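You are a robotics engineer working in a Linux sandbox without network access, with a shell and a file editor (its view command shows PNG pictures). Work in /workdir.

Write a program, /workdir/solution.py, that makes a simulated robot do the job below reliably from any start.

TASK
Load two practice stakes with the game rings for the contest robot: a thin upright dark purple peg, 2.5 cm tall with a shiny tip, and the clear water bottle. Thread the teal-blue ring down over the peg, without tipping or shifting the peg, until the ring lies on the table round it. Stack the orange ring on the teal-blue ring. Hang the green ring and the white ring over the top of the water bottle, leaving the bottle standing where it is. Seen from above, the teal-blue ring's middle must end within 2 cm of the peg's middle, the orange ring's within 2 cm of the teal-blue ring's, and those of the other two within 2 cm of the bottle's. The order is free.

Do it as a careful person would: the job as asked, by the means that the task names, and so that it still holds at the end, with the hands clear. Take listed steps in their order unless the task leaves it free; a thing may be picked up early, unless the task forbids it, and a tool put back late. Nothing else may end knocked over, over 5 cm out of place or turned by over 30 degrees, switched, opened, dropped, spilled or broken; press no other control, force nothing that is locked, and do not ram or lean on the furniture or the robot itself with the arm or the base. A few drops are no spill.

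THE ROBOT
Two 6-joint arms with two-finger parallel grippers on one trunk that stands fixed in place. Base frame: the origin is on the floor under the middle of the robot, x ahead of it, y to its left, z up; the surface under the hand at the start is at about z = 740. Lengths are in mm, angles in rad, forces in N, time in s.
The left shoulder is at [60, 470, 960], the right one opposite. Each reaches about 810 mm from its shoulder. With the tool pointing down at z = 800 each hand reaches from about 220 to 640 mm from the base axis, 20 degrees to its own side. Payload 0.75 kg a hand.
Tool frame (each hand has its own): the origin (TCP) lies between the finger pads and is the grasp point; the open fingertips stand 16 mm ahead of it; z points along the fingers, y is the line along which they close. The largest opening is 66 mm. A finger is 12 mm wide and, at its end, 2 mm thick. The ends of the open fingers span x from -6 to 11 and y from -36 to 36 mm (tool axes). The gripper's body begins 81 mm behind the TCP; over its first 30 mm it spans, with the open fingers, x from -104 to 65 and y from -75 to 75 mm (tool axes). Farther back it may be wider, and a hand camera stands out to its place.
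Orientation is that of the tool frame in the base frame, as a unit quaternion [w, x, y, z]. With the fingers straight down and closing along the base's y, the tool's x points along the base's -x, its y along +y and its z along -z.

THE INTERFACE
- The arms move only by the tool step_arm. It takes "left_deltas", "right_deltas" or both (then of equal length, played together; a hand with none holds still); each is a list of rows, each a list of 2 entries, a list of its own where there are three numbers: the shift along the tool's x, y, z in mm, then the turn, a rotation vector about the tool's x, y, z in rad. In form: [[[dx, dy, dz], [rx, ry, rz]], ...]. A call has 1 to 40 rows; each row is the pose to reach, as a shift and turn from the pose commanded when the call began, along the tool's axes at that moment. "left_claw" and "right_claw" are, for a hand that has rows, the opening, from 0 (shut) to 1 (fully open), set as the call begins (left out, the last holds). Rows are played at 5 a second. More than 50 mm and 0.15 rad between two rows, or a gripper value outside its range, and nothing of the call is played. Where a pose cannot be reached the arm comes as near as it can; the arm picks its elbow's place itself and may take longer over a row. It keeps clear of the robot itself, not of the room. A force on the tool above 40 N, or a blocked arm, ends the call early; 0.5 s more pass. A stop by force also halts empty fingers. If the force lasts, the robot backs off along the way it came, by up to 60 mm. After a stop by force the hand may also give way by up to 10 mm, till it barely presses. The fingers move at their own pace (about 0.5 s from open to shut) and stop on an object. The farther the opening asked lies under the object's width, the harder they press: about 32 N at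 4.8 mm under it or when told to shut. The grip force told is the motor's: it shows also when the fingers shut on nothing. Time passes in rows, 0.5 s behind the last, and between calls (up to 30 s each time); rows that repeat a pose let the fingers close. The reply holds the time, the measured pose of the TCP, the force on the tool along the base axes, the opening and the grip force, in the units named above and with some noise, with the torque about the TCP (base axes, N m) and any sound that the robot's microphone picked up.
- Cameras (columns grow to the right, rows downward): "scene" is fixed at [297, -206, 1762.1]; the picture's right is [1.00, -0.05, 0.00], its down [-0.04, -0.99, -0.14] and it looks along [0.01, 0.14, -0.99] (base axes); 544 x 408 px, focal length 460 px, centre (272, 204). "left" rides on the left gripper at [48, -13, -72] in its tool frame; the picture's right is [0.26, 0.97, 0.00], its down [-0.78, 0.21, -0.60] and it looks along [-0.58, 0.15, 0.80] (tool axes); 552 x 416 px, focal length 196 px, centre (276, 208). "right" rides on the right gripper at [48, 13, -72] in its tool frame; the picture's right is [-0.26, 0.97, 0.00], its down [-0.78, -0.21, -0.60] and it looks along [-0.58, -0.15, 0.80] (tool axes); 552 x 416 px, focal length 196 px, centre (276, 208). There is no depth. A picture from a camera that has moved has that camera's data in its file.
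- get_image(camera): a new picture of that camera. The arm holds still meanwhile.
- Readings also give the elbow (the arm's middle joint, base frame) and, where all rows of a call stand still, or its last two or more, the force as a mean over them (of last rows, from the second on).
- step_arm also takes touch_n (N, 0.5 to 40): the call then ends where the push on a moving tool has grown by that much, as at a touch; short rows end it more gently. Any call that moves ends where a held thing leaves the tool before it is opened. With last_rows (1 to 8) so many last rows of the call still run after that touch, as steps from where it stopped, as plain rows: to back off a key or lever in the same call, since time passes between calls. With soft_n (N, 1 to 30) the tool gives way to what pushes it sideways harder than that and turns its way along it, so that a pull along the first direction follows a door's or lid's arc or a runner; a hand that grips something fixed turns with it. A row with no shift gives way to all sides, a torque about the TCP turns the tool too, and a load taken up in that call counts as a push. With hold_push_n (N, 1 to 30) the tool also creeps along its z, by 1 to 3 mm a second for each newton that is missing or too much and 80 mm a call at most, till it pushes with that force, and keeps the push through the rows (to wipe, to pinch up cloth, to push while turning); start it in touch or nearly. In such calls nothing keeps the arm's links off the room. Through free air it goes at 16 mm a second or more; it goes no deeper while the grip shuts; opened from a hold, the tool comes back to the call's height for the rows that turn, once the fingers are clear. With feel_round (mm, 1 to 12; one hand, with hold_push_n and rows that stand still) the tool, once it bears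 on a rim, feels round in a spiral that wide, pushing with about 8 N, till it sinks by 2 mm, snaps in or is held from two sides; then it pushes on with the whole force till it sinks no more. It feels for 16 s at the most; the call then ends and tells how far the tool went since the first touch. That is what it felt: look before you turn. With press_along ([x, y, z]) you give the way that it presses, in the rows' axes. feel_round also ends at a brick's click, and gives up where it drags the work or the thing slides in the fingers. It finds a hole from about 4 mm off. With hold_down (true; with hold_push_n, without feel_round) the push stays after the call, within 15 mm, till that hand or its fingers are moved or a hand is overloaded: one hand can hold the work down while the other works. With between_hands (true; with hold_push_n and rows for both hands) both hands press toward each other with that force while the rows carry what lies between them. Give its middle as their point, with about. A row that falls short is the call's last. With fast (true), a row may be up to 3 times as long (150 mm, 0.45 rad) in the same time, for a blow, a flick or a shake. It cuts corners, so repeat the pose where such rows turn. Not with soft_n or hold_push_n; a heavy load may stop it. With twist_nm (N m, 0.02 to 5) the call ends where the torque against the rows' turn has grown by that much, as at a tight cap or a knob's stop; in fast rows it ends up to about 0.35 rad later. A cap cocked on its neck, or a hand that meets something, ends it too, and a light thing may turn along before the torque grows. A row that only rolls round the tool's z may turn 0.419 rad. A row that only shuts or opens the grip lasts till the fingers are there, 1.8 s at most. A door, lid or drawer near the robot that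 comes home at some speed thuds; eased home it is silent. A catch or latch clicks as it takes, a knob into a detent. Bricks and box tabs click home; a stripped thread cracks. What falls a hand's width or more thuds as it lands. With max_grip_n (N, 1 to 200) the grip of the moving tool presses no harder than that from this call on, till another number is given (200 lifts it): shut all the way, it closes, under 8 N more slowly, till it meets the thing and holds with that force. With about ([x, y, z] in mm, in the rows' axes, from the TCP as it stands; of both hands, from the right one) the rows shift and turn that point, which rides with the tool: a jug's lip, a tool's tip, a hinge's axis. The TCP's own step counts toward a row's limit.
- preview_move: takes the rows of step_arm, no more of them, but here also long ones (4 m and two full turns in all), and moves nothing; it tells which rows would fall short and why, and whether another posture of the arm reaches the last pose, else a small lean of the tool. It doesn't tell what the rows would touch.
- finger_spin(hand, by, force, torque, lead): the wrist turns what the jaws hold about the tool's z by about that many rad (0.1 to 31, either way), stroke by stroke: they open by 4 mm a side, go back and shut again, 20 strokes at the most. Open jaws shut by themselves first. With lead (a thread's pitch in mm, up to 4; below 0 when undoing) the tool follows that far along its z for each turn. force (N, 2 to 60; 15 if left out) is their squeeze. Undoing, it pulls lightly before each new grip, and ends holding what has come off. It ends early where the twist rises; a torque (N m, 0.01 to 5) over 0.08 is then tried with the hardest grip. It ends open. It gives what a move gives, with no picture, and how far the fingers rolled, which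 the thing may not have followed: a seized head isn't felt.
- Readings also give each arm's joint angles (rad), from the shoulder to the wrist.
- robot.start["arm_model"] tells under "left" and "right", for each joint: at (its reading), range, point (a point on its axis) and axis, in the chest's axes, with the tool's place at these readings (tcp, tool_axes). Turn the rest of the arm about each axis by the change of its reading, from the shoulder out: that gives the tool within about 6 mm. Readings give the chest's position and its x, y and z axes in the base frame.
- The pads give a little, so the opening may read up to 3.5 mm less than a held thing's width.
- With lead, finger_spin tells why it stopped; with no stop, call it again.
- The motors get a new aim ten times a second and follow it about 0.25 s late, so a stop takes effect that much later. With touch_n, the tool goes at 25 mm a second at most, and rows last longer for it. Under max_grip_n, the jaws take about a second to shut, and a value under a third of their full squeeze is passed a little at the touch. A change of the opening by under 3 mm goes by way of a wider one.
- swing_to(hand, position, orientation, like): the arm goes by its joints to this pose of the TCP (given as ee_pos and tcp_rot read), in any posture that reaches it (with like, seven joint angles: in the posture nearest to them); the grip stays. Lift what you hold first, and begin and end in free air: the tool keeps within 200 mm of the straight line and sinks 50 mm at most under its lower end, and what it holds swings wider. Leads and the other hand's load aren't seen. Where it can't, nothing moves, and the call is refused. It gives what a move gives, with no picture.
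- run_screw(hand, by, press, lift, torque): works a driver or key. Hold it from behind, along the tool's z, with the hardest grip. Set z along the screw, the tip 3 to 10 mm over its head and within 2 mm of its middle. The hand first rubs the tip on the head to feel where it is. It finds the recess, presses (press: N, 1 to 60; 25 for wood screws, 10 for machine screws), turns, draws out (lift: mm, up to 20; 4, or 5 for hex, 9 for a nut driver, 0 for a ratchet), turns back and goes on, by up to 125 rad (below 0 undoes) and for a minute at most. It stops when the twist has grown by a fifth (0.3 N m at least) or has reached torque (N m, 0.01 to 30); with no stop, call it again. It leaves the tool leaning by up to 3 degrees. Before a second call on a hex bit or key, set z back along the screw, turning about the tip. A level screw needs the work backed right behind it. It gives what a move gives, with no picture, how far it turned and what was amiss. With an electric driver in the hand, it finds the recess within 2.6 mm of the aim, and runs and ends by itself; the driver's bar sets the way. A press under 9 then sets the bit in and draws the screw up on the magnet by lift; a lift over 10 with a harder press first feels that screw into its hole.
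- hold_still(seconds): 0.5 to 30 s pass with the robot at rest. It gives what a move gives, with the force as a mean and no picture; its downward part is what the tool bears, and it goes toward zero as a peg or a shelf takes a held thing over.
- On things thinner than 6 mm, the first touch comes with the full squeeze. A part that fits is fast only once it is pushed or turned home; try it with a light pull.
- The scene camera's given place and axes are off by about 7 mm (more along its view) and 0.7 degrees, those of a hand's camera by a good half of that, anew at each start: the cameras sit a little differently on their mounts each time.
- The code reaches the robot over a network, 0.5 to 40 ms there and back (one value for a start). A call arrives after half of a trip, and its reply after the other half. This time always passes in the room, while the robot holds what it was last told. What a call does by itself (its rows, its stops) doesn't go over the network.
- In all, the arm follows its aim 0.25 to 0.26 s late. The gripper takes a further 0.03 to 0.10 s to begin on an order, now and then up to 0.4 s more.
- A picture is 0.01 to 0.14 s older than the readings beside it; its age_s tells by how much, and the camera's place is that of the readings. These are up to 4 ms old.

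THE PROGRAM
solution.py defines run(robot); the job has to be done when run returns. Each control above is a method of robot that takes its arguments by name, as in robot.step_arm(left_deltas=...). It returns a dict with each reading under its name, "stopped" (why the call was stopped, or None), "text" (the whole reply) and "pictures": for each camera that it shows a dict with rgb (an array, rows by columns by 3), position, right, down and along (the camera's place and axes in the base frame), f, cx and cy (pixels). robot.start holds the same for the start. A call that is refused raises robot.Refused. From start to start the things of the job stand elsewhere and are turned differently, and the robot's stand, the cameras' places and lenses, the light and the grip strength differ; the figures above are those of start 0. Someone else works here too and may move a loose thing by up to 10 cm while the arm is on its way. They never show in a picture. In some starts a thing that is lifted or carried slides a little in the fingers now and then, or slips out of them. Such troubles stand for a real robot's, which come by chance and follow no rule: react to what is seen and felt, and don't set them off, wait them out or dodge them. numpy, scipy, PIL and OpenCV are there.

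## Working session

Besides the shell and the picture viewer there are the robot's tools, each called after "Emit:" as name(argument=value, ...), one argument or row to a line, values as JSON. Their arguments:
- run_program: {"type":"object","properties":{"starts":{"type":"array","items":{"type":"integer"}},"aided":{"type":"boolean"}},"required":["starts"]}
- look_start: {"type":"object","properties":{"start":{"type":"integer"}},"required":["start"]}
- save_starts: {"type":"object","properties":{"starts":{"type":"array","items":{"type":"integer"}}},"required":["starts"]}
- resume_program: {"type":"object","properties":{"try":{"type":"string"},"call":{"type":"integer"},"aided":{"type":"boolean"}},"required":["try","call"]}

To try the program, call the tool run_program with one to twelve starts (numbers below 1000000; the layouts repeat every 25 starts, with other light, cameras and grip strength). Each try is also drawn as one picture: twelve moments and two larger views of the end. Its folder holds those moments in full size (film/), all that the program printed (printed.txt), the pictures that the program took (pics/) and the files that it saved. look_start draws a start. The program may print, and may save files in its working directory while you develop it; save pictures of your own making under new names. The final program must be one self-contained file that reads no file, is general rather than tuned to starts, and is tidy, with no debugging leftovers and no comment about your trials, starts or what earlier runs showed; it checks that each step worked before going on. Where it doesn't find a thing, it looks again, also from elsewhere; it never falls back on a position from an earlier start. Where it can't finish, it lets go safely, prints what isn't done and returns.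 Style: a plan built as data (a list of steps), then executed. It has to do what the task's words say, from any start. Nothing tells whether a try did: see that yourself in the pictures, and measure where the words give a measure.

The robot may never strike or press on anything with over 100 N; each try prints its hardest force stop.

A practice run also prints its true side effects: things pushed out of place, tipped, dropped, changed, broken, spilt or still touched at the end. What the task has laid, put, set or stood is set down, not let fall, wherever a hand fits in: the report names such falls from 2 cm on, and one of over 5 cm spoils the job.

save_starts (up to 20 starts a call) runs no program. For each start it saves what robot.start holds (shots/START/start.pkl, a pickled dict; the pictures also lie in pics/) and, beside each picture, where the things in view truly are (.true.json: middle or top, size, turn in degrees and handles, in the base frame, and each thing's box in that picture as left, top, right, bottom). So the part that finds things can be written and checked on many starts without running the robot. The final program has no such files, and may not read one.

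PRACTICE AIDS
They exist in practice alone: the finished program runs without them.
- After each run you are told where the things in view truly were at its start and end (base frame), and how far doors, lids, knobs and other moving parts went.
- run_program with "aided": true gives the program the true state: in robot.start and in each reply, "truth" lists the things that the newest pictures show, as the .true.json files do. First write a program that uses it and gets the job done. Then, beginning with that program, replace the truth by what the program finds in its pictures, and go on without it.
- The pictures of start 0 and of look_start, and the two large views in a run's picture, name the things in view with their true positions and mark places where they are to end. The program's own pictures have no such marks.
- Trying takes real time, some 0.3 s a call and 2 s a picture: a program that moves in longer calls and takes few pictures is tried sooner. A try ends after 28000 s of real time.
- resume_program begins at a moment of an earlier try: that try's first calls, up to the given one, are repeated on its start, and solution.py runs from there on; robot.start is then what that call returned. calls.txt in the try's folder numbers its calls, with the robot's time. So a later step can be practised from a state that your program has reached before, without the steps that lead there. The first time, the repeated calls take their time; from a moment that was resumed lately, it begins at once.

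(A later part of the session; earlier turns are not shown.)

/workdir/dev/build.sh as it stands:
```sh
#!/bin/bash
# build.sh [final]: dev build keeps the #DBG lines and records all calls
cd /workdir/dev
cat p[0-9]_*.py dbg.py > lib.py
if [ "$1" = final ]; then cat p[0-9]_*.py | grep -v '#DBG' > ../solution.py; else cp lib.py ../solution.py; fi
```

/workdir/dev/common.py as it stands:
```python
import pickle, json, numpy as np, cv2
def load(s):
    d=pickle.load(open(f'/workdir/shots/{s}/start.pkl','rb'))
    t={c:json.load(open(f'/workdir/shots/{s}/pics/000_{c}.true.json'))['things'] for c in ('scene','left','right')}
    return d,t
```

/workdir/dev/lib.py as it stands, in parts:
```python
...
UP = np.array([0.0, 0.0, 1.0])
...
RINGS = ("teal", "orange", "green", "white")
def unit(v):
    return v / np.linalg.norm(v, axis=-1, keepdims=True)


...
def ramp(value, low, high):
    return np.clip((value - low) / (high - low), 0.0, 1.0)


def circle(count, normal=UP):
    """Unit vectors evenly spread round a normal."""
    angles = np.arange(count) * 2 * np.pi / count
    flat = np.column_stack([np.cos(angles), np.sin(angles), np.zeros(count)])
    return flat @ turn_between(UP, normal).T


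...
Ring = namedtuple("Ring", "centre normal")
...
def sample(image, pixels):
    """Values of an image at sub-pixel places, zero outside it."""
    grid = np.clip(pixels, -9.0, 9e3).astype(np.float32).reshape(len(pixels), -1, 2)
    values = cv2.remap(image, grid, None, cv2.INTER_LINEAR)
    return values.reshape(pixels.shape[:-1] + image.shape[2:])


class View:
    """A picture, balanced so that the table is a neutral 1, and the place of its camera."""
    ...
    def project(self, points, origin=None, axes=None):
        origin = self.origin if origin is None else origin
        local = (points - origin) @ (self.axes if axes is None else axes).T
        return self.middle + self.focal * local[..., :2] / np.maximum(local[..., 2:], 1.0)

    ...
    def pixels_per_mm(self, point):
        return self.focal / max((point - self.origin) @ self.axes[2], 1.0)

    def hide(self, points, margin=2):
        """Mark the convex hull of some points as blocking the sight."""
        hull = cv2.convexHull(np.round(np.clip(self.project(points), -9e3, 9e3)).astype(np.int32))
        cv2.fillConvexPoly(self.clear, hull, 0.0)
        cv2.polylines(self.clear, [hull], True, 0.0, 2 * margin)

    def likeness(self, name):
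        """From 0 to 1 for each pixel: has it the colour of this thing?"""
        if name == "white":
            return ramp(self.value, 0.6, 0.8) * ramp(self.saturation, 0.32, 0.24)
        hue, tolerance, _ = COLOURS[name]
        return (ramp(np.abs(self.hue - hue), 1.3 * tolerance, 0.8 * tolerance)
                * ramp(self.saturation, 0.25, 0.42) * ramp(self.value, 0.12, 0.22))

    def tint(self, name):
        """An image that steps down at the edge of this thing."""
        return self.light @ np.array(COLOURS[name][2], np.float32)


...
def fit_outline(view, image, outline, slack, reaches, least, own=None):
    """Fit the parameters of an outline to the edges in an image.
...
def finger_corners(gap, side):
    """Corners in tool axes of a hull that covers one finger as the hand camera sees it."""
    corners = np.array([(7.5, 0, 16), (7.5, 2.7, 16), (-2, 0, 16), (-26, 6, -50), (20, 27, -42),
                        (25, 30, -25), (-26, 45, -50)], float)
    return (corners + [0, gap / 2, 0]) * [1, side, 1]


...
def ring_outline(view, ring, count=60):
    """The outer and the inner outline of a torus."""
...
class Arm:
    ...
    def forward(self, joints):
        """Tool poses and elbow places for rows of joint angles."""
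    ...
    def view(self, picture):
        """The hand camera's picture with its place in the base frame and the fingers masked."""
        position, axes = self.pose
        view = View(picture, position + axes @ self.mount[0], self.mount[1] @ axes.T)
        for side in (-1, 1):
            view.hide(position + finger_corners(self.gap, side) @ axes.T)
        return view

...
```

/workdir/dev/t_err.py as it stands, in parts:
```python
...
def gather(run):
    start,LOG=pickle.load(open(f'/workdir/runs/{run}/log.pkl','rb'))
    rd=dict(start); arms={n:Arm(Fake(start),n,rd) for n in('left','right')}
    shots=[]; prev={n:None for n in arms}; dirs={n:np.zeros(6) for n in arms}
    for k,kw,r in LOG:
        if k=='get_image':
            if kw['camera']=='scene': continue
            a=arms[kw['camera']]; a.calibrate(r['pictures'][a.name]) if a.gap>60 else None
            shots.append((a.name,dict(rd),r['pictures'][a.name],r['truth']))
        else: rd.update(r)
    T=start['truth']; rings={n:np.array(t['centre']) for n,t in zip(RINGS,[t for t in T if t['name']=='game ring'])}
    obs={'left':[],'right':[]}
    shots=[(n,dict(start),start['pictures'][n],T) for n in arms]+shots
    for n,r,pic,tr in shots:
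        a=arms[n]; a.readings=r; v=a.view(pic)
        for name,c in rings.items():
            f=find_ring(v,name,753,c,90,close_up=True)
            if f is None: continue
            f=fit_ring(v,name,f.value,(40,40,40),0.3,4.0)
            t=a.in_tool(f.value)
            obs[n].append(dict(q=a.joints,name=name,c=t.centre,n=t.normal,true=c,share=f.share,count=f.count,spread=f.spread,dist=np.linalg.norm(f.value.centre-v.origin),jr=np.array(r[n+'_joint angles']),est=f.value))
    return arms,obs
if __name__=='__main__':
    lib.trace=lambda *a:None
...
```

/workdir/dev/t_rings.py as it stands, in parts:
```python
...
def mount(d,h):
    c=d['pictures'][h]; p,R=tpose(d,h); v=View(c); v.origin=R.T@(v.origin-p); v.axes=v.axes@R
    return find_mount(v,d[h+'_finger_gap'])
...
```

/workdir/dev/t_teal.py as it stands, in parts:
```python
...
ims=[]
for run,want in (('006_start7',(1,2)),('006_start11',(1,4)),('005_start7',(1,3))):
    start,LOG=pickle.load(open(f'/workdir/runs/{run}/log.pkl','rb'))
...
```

View /workdir/dev/h.png

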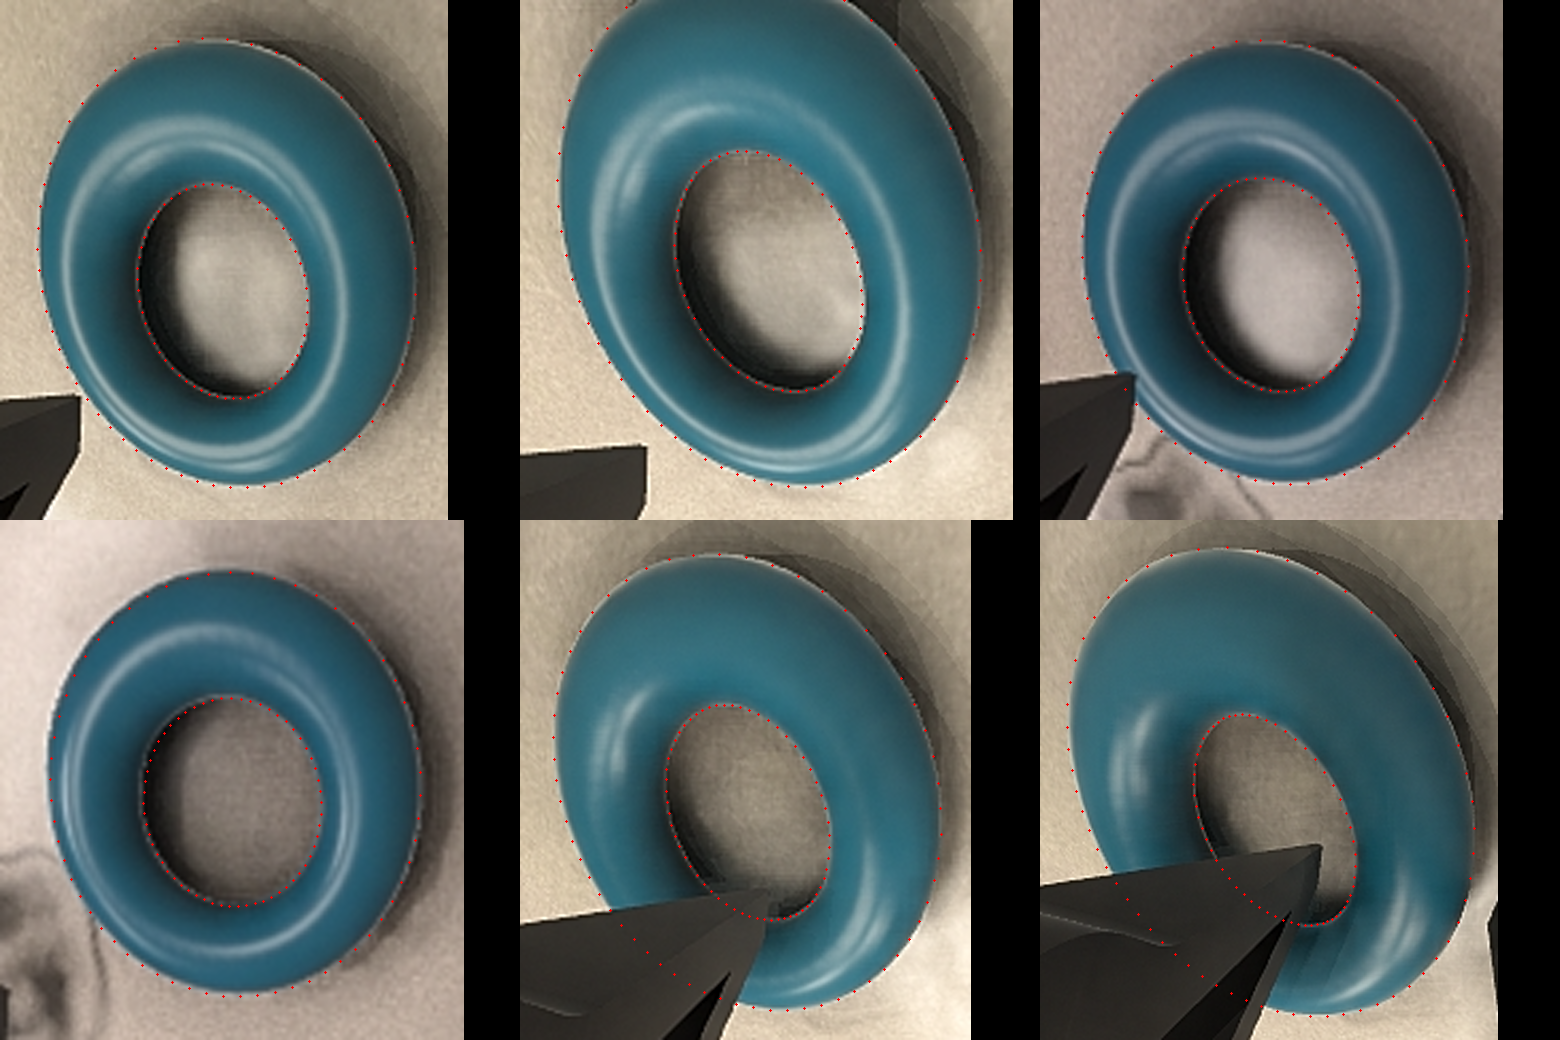

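```bash
cd /workdir/dev; cat > t_bias.py <<'EOF'
import sys,pickle; sys.path.insert(0,'/workdir/dev')
import numpy as np
import lib; from lib import *
from t_err import Fake
from scipy.optimize import least_squares
lib.trace=lambda *a:None
def fit_ring2(view,name,guess,shift,tilt,reach,mode):
    across = circle(4, guess.normal)[:2]
    def ring(x): return Ring(guess.centre + x[:3], unit(guess.normal + x[3:5] @ across))
    def outline(x):
        pixels, normals, usable = ring_outline(view, ring(x))
        return pixels + x[5] * normals, normals, usable
    scale = view.pixels_per_mm(guess.centre)
    if name == "white":
        image, least = view.light, 0.04
        own = ramp(view.value, 0.4, 0.55) * ramp(view.saturation, 0.4, 0.3)
        if mode in('rgb','rgbd'): image=view.rgb
    else:
        own=view.likeness(name)
        image,least={'tint':(view.tint(name),.015),'light':(view.light,.03),'rgb':(view.rgb,.03),'rgbd':(view.rgb,.03),'lightd':(view.light,.03),'tintd':(view.tint(name),.015)}[mode]
    if mode[-1]=='d':
        k=2*int(2.5*scale)+1; own=cv2.dilate(own,cv2.getStructuringElement(cv2.MORPH_ELLIPSE,(k,k)))
    reaches = np.geomspace(max(3.0, reach * scale), max(2.0, 1.5 * scale), 6)
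    fit = fit_outline(view, image, outline, [*shift, tilt, tilt, 0.3], reaches, least, own)
    return fit._replace(value=ring(fit.value))
from collections import defaultdict
S=defaultdict(list)
for run in ('006_start7','006_start11','005_start7'):
    start,LOG=pickle.load(open(f'/workdir/runs/{run}/log.pkl','rb'))
    arms,obs=pickle.load(open(f'obs_{run.replace("005","006")}.pkl','rb'))
    rd=dict(start); T=start['truth']; rings={n:np.array(t['centre']) for n,t in zip(RINGS,[t for t in T if t['name']=='game ring'])}
    X={}
    for n,a in arms.items():
        O=[o for o in obs[n] if o['count']>=100 and o['dist']<420 and o['share']>.78 and not(o['name']=='white' and o['share']<.9)]
        def res(x):
            R=[]
            for o in O:
                p,_=a.forward(o['q']+x[:6]); pos,ax=p.position[0]+100*x[6:],p.axes[0]
                R.append(np.r_[(pos+ax@o['c']-o['true'])/(1+o['spread'][:3]+o['dist']/300)*(.3 if o['name']=='teal' else 1),(ax@o['n'])[:2]/(0.01+o['spread'][3:5])])
            return np.r_[np.ravel(R),x/.1]
        X[n]=least_squares(res,np.zeros(9),loss='soft_l1').x; a.readings=rd
    cnt=0
    for k,kw,r in LOG:
        if k!='get_image': rd.update(r); continue
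        n=kw['camera']; cnt+=1
        if n=='scene' or run[:3]=='005' and cnt>5: continue
        a=arms[n]; p,_=a.forward(a.joints+X[n][:6]); pos,ax=p.position[0]+100*X[n][6:],p.axes[0]
        v=View(r['pictures'][n],pos+ax@a.mount[0],a.mount[1]@ax.T)
        for side in(-1,1): v.hide(pos+finger_corners(a.gap,side)@ax.T)
        for name,c in rings.items():
            d=np.linalg.norm(c-v.origin)
            if d>380 or sample(v.clear,v.project(c+45*circle(20))[None]).mean()<.7: continue
            for mode in('tint','tintd','light','lightd','rgb','rgbd'):
                f=fit_ring2(v,name,Ring(c+[3,2,2],unit(UP+[.04,-.04,0])),(30,30,30),.2,8,mode)
                e=f.value.centre-c; s=unit(c-v.origin)
                S[name,d<260,mode].append([e@s,np.linalg.norm(e-s*(e@s)),np.degrees(np.linalg.norm(f.value.normal[:2])),f.share*100])
for k in sorted(S): a=np.array(S[k]); print(k,len(a),'mean',a.mean(0),'std',a[:,0].std().round(1),'minshare',a[:,3].min().round())
EOF
python t_bias.py
```

```text
('green', np.False_, 'light') 9 mean [ 0.4  1.2  2.4 96.1] std 0.8 minshare 84.0
('green', np.False_, 'lightd') 9 mean [ 0.5  1.2  2.5 96.9] std 0.8 minshare 88.0
('green', np.False_, 'rgb') 9 mean [ 0.7  1.2  2.8 96.9] std 0.9 minshare 85.0
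('green', np.False_, 'rgbd') 9 mean [ 0.7  1.2  2.8 97.7] std 0.8 minshare 89.0
('green', np.False_, 'tint') 9 mean [ 0.7  1.5  2.1 96.5] std 5.2 minshare 74.0
('green', np.False_, 'tintd') 9 mean [ 0.8  1.5  2.1 96.8] std 5.3 minshare 77.0
('green', np.True_, 'light') 6 mean [ 0.7  0.8  0.9 95.2] std 0.3 minshare 88.0
('green', np.True_, 'lightd') 6 mean [ 0.7  0.8  0.8 95.5] std 0.3 minshare 90.0
('green', np.True_, 'rgb') 6 mean [ 0.7  0.8  1.  94.2] std 0.3 minshare 86.0
('green', np.True_, 'rgbd') 6 mean [ 0.8  0.8  1.  94.5] std 0.3 minshare 87.0
('green', np.True_, 'tint') 6 mean [ 0.4  0.7  0.6 98.3] std 0.4 minshare 95.0
('green', np.True_, 'tintd') 6 mean [ 0.4  0.7  0.6 98.5] std 0.4 minshare 96.0
('orange', np.False_, 'light') 7 mean [-0.6  1.2  1.6 95. ] std 1.0 minshare 90.0
('orange', np.False_, 'lightd') 7 mean [-0.7  1.2  1.5 94.3] std 1.1 minshare 88.0
('orange', np.False_, 'rgb') 7 mean [ 0.2  1.2  2.  99. ] std 1.5 minshare 94.0
('orange', np.False_, 'rgbd') 7 mean [ 0.4  1.2  2.1 98.6] std 1.9 minshare 95.0
('orange', np.False_, 'tint') 7 mean [-0.6  1.2  1.8 98.3] std 1.1 minshare 91.0
('orange', np.False_, 'tintd') 7 mean [-0.6  1.2  1.8 98.3] std 1.1 minshare 91.0
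('orange', np.True_, 'light') 5 mean [ 0.2  1.1  1.  98.1] std 0.4 minshare 96.0
('orange', np.True_, 'lightd') 5 mean [ 0.2  1.1  1.1 98.4] std 0.4 minshare 97.0
('orange', np.True_, 'rgb') 5 mean [ 0.4  1.1  1.5 96.7] std 0.4 minshare 95.0
('orange', np.True_, 'rgbd') 5 mean [ 0.4  1.1  1.4 96.7] std 0.4 minshare 95.0
('orange', np.True_, 'tint') 5 mean [ -0.2   1.    0.7 100. ] std 0.4 minshare 100.0
('orange', np.True_, 'tintd') 5 mean [ -0.2   1.    0.7 100. ] std 0.4 minshare 100.0
('teal', np.False_, 'light') 3 mean [-0.7  1.3  7.8 96.9] std 0.7 minshare 93.0
('teal', np.False_, 'lightd') 3 mean [-0.5  1.3  7.7 99.2] std 0.7 minshare 98.0
('teal', np.False_, 'rgb') 3 mean [-0.9  1.3  8.1 97.5] std 0.6 minshare 93.0
('teal', np.False_, 'rgbd') 3 mean [-0.7  1.3  8.1 99.4] std 0.7 minshare 99.0
('teal', np.False_, 'tint') 3 mean [-3.   1.8  2.3 95.8] std 4.0 minshare 89.0
('teal', np.False_, 'tintd') 3 mean [-3.   1.8  2.3 95.3] std 4.0 minshare 88.0
('teal', np.True_, 'light') 14 mean [-0.8  0.9  0.7 85.1] std 1.3 minshare 69.0
('teal', np.True_, 'lightd') 14 mean [-0.9  0.9  0.6 95.2] std 1.4 minshare 88.0
('teal', np.True_, 'rgb') 14 mean [-0.9  0.9  0.8 84.4] std 1.4 minshare 69.0
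('teal', np.True_, 'rgbd') 14 mean [-1.   0.9  0.7 94.6] std 1.4 minshare 87.0
('teal', np.True_, 'tint') 14 mean [-2.   0.8  0.9 83.8] std 1.2 minshare 55.0
('teal', np.True_, 'tintd') 14 mean [-2.   0.8  0.9 95.1] std 1.2 minshare 83.0
('white', np.False_, 'light') 19 mean [ 2.2  0.8  2.2 95.3] std 8.9 minshare 69.0
('white', np.False_, 'lightd') 19 mean [ 1.9  0.8  2.2 95.4] std 7.5 minshare 61.0
('white', np.False_, 'rgb') 19 mean [ 1.8  0.9  2.  95.7] std 6.7 minshare 73.0
('white', np.False_, 'rgbd') 19 mean [ 1.6  0.9  2.  95.9] std 6.4 minshare 67.0
('white', np.False_, 'tint') 19 mean [ 2.2  0.8  2.2 95.3] std 8.9 minshare 69.0
('white', np.False_, 'tintd') 19 mean [ 1.9  0.8  2.2 95.4] std 7.5 minshare 61.0
('white', np.True_, 'light') 8 mean [ 0.3  0.7  0.7 97. ] std 0.4 minshare 91.0
('white', np.True_, 'lightd') 8 mean [ 0.3  0.7  0.6 97.3] std 0.4 minshare 92.0
('white', np.True_, 'rgb') 8 mean [ 0.3  0.7  0.6 96.7] std 0.4 minshare 90.0
('white', np.True_, 'rgbd') 8 mean [ 0.3  0.7  0.6 97.2] std 0.4 minshare 92.0
('white', np.True_, 'tint') 8 mean [ 0.3  0.7  0.7 97. ] std 0.4 minshare 91.0
('white', np.True_, 'tintd') 8 mean [ 0.3  0.7  0.6 97.3] std 0.4 minshare 92.0
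```

```bash
cd /workdir/dev; python - <<'EOF'
import re
s=open('p1_vision.py').read()
s=s.replace('''    if name == "white":
        image, least = view.light, 0.04
        own = ramp(view.value, 0.4, 0.55) * ramp(view.saturation, 0.4, 0.3)
    else:
        image, least, own = view.tint(name), 0.015, view.likeness(name)
    scale = view.pixels_per_mm(guess.centre)
    reaches = np.geomspace(max(3.0, reach * scale), max(2.0, 1.5 * scale), 6)
    fit = fit_outline(view, image, outline, [*shift, tilt, tilt, 0.3], reaches, least, own)
''','''    scale = view.pixels_per_mm(guess.centre)
    pale = ramp(view.value, 0.4, 0.55) * ramp(view.saturation, 0.4, 0.3)
    own = cv2.dilate(pale if name == "white" else view.likeness(name), None, iterations=int(2 * scale))
    reaches = np.geomspace(max(3.0, reach * scale), max(2.0, 1.5 * scale), 6)
    fit = fit_outline(view, view.light, outline, [*shift, tilt, tilt, 0.3], reaches, 0.03, own)
''')
open('p1_vision.py','w').write(s)
EOF
./build.sh; cat > t_pegview.py <<'EOF'
import sys,pickle; sys.path.insert(0,'/workdir/dev')
import numpy as np
import lib; from lib import *
ims=[];bot=[]
for run in('005_start7','006_start11','006_start7'):
    start,LOG=pickle.load(open(f'/workdir/runs/{run}/log.pkl','rb'))
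    for k,kw,r in LOG:
        if k!='get_image' or kw['camera']=='scene': continue
        pic=r['pictures'][kw['camera']]
        for t in r['truth']:
            box=t.get('box') or t.get('boxes')
            if t['name'][:3] in('ste','wat') and not ims and not bot: print(t)
            d=np.linalg.norm(np.array(t['centre'])-pic['position'])
            if t['name'][:3]=='ste' and d<260: ims.append((run,pic,t,d))
            if 'bottle' in t['name'] and 'spray' not in t['name'] and d<330: bot.append((run,pic,t,d))
print(len(ims),len(bot)); pickle.dump((ims,bot),open('pv.pkl','wb'))
print(ims[0][2],bot[0][2])
EOF
python t_pegview.py; python - <<'EOF'
import sys; sys.path.insert(0,'/workdir/dev')
from common import *
d,t=load(0)
for x in t['scene']: print(x)
EOF
```

```text
{'name': 'game ring', 'centre': [436.0, 226.0, 753.0], 'size': [118.0, 118.0, 36.0], 'yaw': 7.0, 'tilt': 0, 'foot_top_z': [735.0, 771.0], 'box': [302, 55, 347, 99]}
{'name': 'game ring', 'centre': [262.0, 257.0, 753.0], 'size': [118.0, 118.0, 36.0], 'yaw': -99.0, 'tilt': 0, 'foot_top_z': [735.0, 771.0], 'box': [227, 47, 271, 90]}
{'name': 'game ring', 'centre': [296.0, -331.0, 753.0], 'size': [118.0, 118.0, 36.0], 'yaw': -67.0, 'tilt': 0, 'foot_top_z': [735.0, 771.0], 'box': [254, 303, 302, 353]}
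{'name': 'water bottle', 'centre': [506.0, -6.0, 846.0], 'size': [64.0, 64.0, 213.0], 'yaw': 116.0, 'tilt': 0, 'foot_top_z': [740.0, 953.0], 'box': [349, 145, 391, 188]}
{'name': 'game ring', 'centre': [328.0, -61.0, 753.0], 'size': [118.0, 118.0, 36.0], 'yaw': 70.0, 'tilt': 0, 'foot_top_z': [735.0, 771.0], 'box': [262, 183, 308, 225]}
{'name': 'stepped spacer stack', 'centre': [343.0, 112.0, 752.0], 'size': [12.0, 12.0, 25.0], 'yaw': -90.0, 'tilt': 0, 'foot_top_z': [740.0, 765.0], 'box': [285, 123, 290, 131]}
{'name': 'lid', 'centre': [506.0, -6.0, 950.0], 'size': [32.0, 32.0, 13.0], 'yaw': 116.0, 'tilt': 0, 'foot_top_z': [943.0, 956.0], 'box': [375, 142, 393, 160]}Traceback (most recent call last):
  File "/workdir/dev/t_pegview.py", line 13, in <module>
    d=np.linalg.norm(np.array(t['centre'])-pic['position'])
                              ~^^^^^^^^^^
KeyError: 'centre'
```

```bash
cd /workdir/dev; cat > t_pegview.py <<'EOF'
import sys,pickle,json; sys.path.insert(0,'/workdir/dev')
import numpy as np,cv2
ims=[];bot=[];others={}
for run in('005_start7','006_start11','006_start7'):
    start,LOG=pickle.load(open(f'/workdir/runs/{run}/log.pkl','rb'))
    for k,kw,r in LOG:
        if k!='get_image' or kw['camera']=='scene': continue
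        pic=r['pictures'][kw['camera']]
        for t in r['truth']:
            if 'centre' not in t: others[t['name']]=t; continue
            d=np.linalg.norm(np.array(t['centre'])-pic['position'])
            if t['name'][:3]=='ste' and d<300: ims.append((run,pic,t,d))
            if t['name']=='water bottle' and d<330: bot.append((run,pic,t,d))
print(len(ims),len(bot)); print(others); print([ (round(d),t.get('box')) for _,_,t,d in ims]); print([ (round(d),t.get('box')) for _,_,t,d in bot])
pickle.dump((ims,bot),open('pv.pkl','wb'))
EOF
python t_pegview.py
```

```text
32 28
{'side table': {'name': 'side table', 'top': [560.0, 20.0, 740.0], 'size': [1760.0, 700.0], 'yaw': -90.0}}
[(293, None), (291, None), (284, None), (284, None), (284, None), (175, None), (144, None), (167, None), (158, None), (146, None), (141, None), (133, None), (132, None), (217, None), (248, None), (208, None), (209, None), (202, None), (202, None), (202, None), (241, None), (183, None), (133, None), (237, None), (260, None), (241, None), (257, None), (221, None), (183, None), (212, None), (264, None), (233, None)]
[(230, None), (220, None), (280, None), (273, None), (271, None), (272, None), (273, None), (274, None), (295, None), (229, None), (205, None), (317, None), (282, None), (219, None), (293, None), (224, None), (313, None), (250, None), (283, None), (327, None), (180, None), (307, None), (300, None), (209, None), (285, None), (295, None), (270, None), (323, None)]
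```

```bash
cd /workdir/dev; cat > t_pegview2.py <<'EOF'
import sys,pickle; sys.path.insert(0,'/workdir/dev')
import numpy as np
import lib; from lib import *
from t_err import Fake
from scipy.optimize import least_squares
lib.trace=lambda *a:None
def true_views(runs=('006_start7','006_start11','005_start7')):
  out=[]
  for run in runs:
    start,LOG=pickle.load(open(f'/workdir/runs/{run}/log.pkl','rb'))
    arms,obs=pickle.load(open(f'obs_{run.replace("005","006")}.pkl','rb'))
    rd=dict(start); X={}
    for n,a in arms.items():
        O=[o for o in obs[n] if o['count']>=100 and o['dist']<420 and o['share']>.78 and not(o['name']=='white' and o['share']<.9)]
        def res(x):
            R=[]
            for o in O:
                p,_=a.forward(o['q']+x[:6]); pos,ax=p.position[0]+100*x[6:],p.axes[0]
                R.append(np.r_[(pos+ax@o['c']-o['true'])/(1+o['spread'][:3]+o['dist']/300)*(.3 if o['name']=='teal' else 1),(ax@o['n'])[:2]/(0.01+o['spread'][3:5])])
            return np.r_[np.ravel(R),x/.1]
        X[n]=least_squares(res,np.zeros(9),loss='soft_l1').x; a.readings=rd
    for k,kw,r in LOG:
        if k!='get_image': rd.update(r); continue
        n=kw['camera']
        if n=='scene': continue
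        a=arms[n]; p,_=a.forward(a.joints+X[n][:6]); pos,ax=p.position[0]+100*X[n][6:],p.axes[0]
        out.append(dict(run=run,pic=r['pictures'][n],origin=pos+ax@a.mount[0],axes=a.mount[1]@ax.T,fingers=[pos+finger_corners(a.gap,side)@ax.T for side in(-1,1)],truth=r['truth']))
  return out
if __name__=='__main__':
  V=true_views(); pickle.dump(V,open('views.pkl','wb'))
  A=[];B=[]
  for w in V:
    v=View(w['pic'],w['origin'],w['axes'])
    for t in w['truth']:
        if 'centre' not in t: continue
        c=np.array(t['centre']); d=np.linalg.norm(c-v.origin); p=v.project(c)
        if t['name'][:3]=='ste' and d<262 and 15<p[0]<537 and 15<p[1]<400:
            h=int(24*v.pixels_per_mm(c)); im=cv2.getRectSubPix(w['pic']['rgb'],(2*h,2*h),tuple(p)); im=cv2.resize(im,(200,200),interpolation=cv2.INTER_CUBIC)
            cv2.putText(im,f"{d:.0f} {np.degrees(np.arccos((v.origin-c)[2]/d)):.0f}",(2,12),0,.45,(255,0,0)); A.append(im)
        if t['name']=='lid' and d<230 and 60<p[0]<490 and 40<p[1]<370:
            c=c-40*UP; p=v.project(c); h=int(70*v.pixels_per_mm(c)); im=cv2.getRectSubPix(w['pic']['rgb'],(2*h,2*h),tuple(p)); im=cv2.resize(im,(400,400),interpolation=cv2.INTER_CUBIC); B.append(im)
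  print(len(A),len(B)); A=(A+[A[0]*0]*24)[:24]; B=(B+[B[0]*0]*8)[:8]
  cv2.imwrite('h.png',np.vstack([np.hstack(A[i:i+8]) for i in(0,8,16)]+[np.hstack(B[i:i+4]) for i in(0,4)])[...,::-1])
EOF
python t_pegview2.py
```

```text
20 0Traceback (most recent call last):
  File "/workdir/dev/t_pegview2.py", line 42, in <module>
    print(len(A),len(B)); A=(A+[A[0]*0]*24)[:24]; B=(B+[B[0]*0]*8)[:8]
                                                        ~^^^
IndexError: list index out of range
```

View /workdir/dev/h.png

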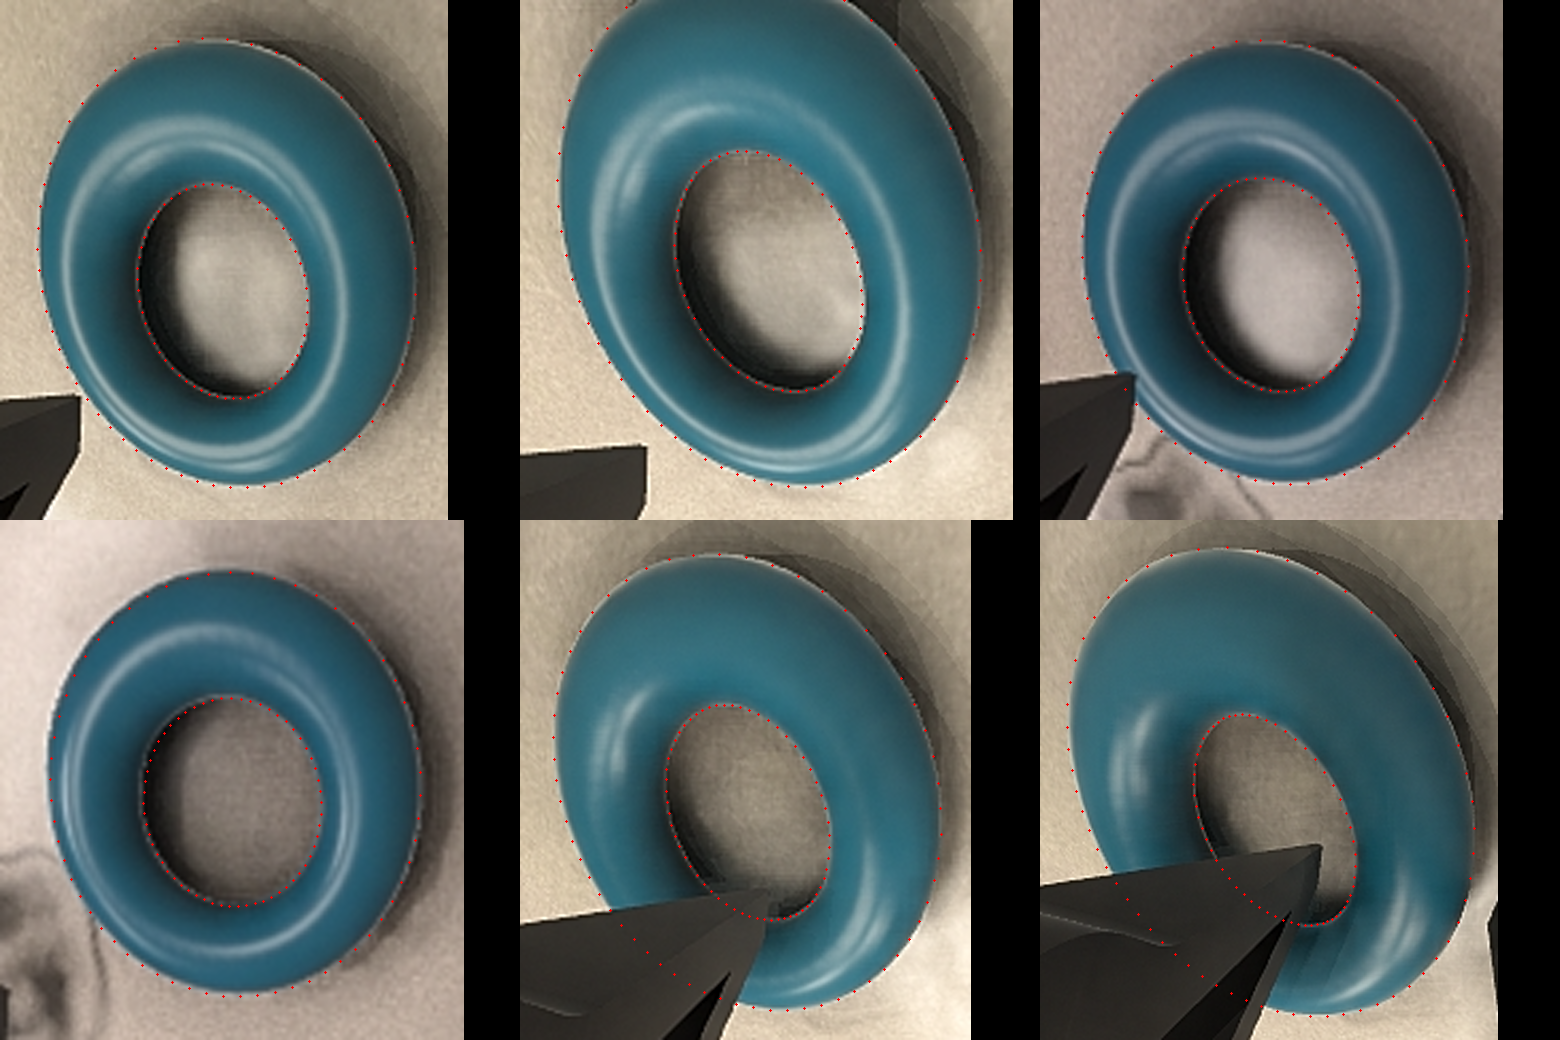

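```bash
cd /workdir/dev; sed -i "s/if t\['name'\]=='lid' and d<230 and 60<p\[0\]<490 and 40<p\[1\]<370:/if t['name']=='lid' and d<260 and 10<p[0]<540 and 10<p[1]<400:/" t_pegview2.py; python t_pegview2.py
```

```text
20 3
```

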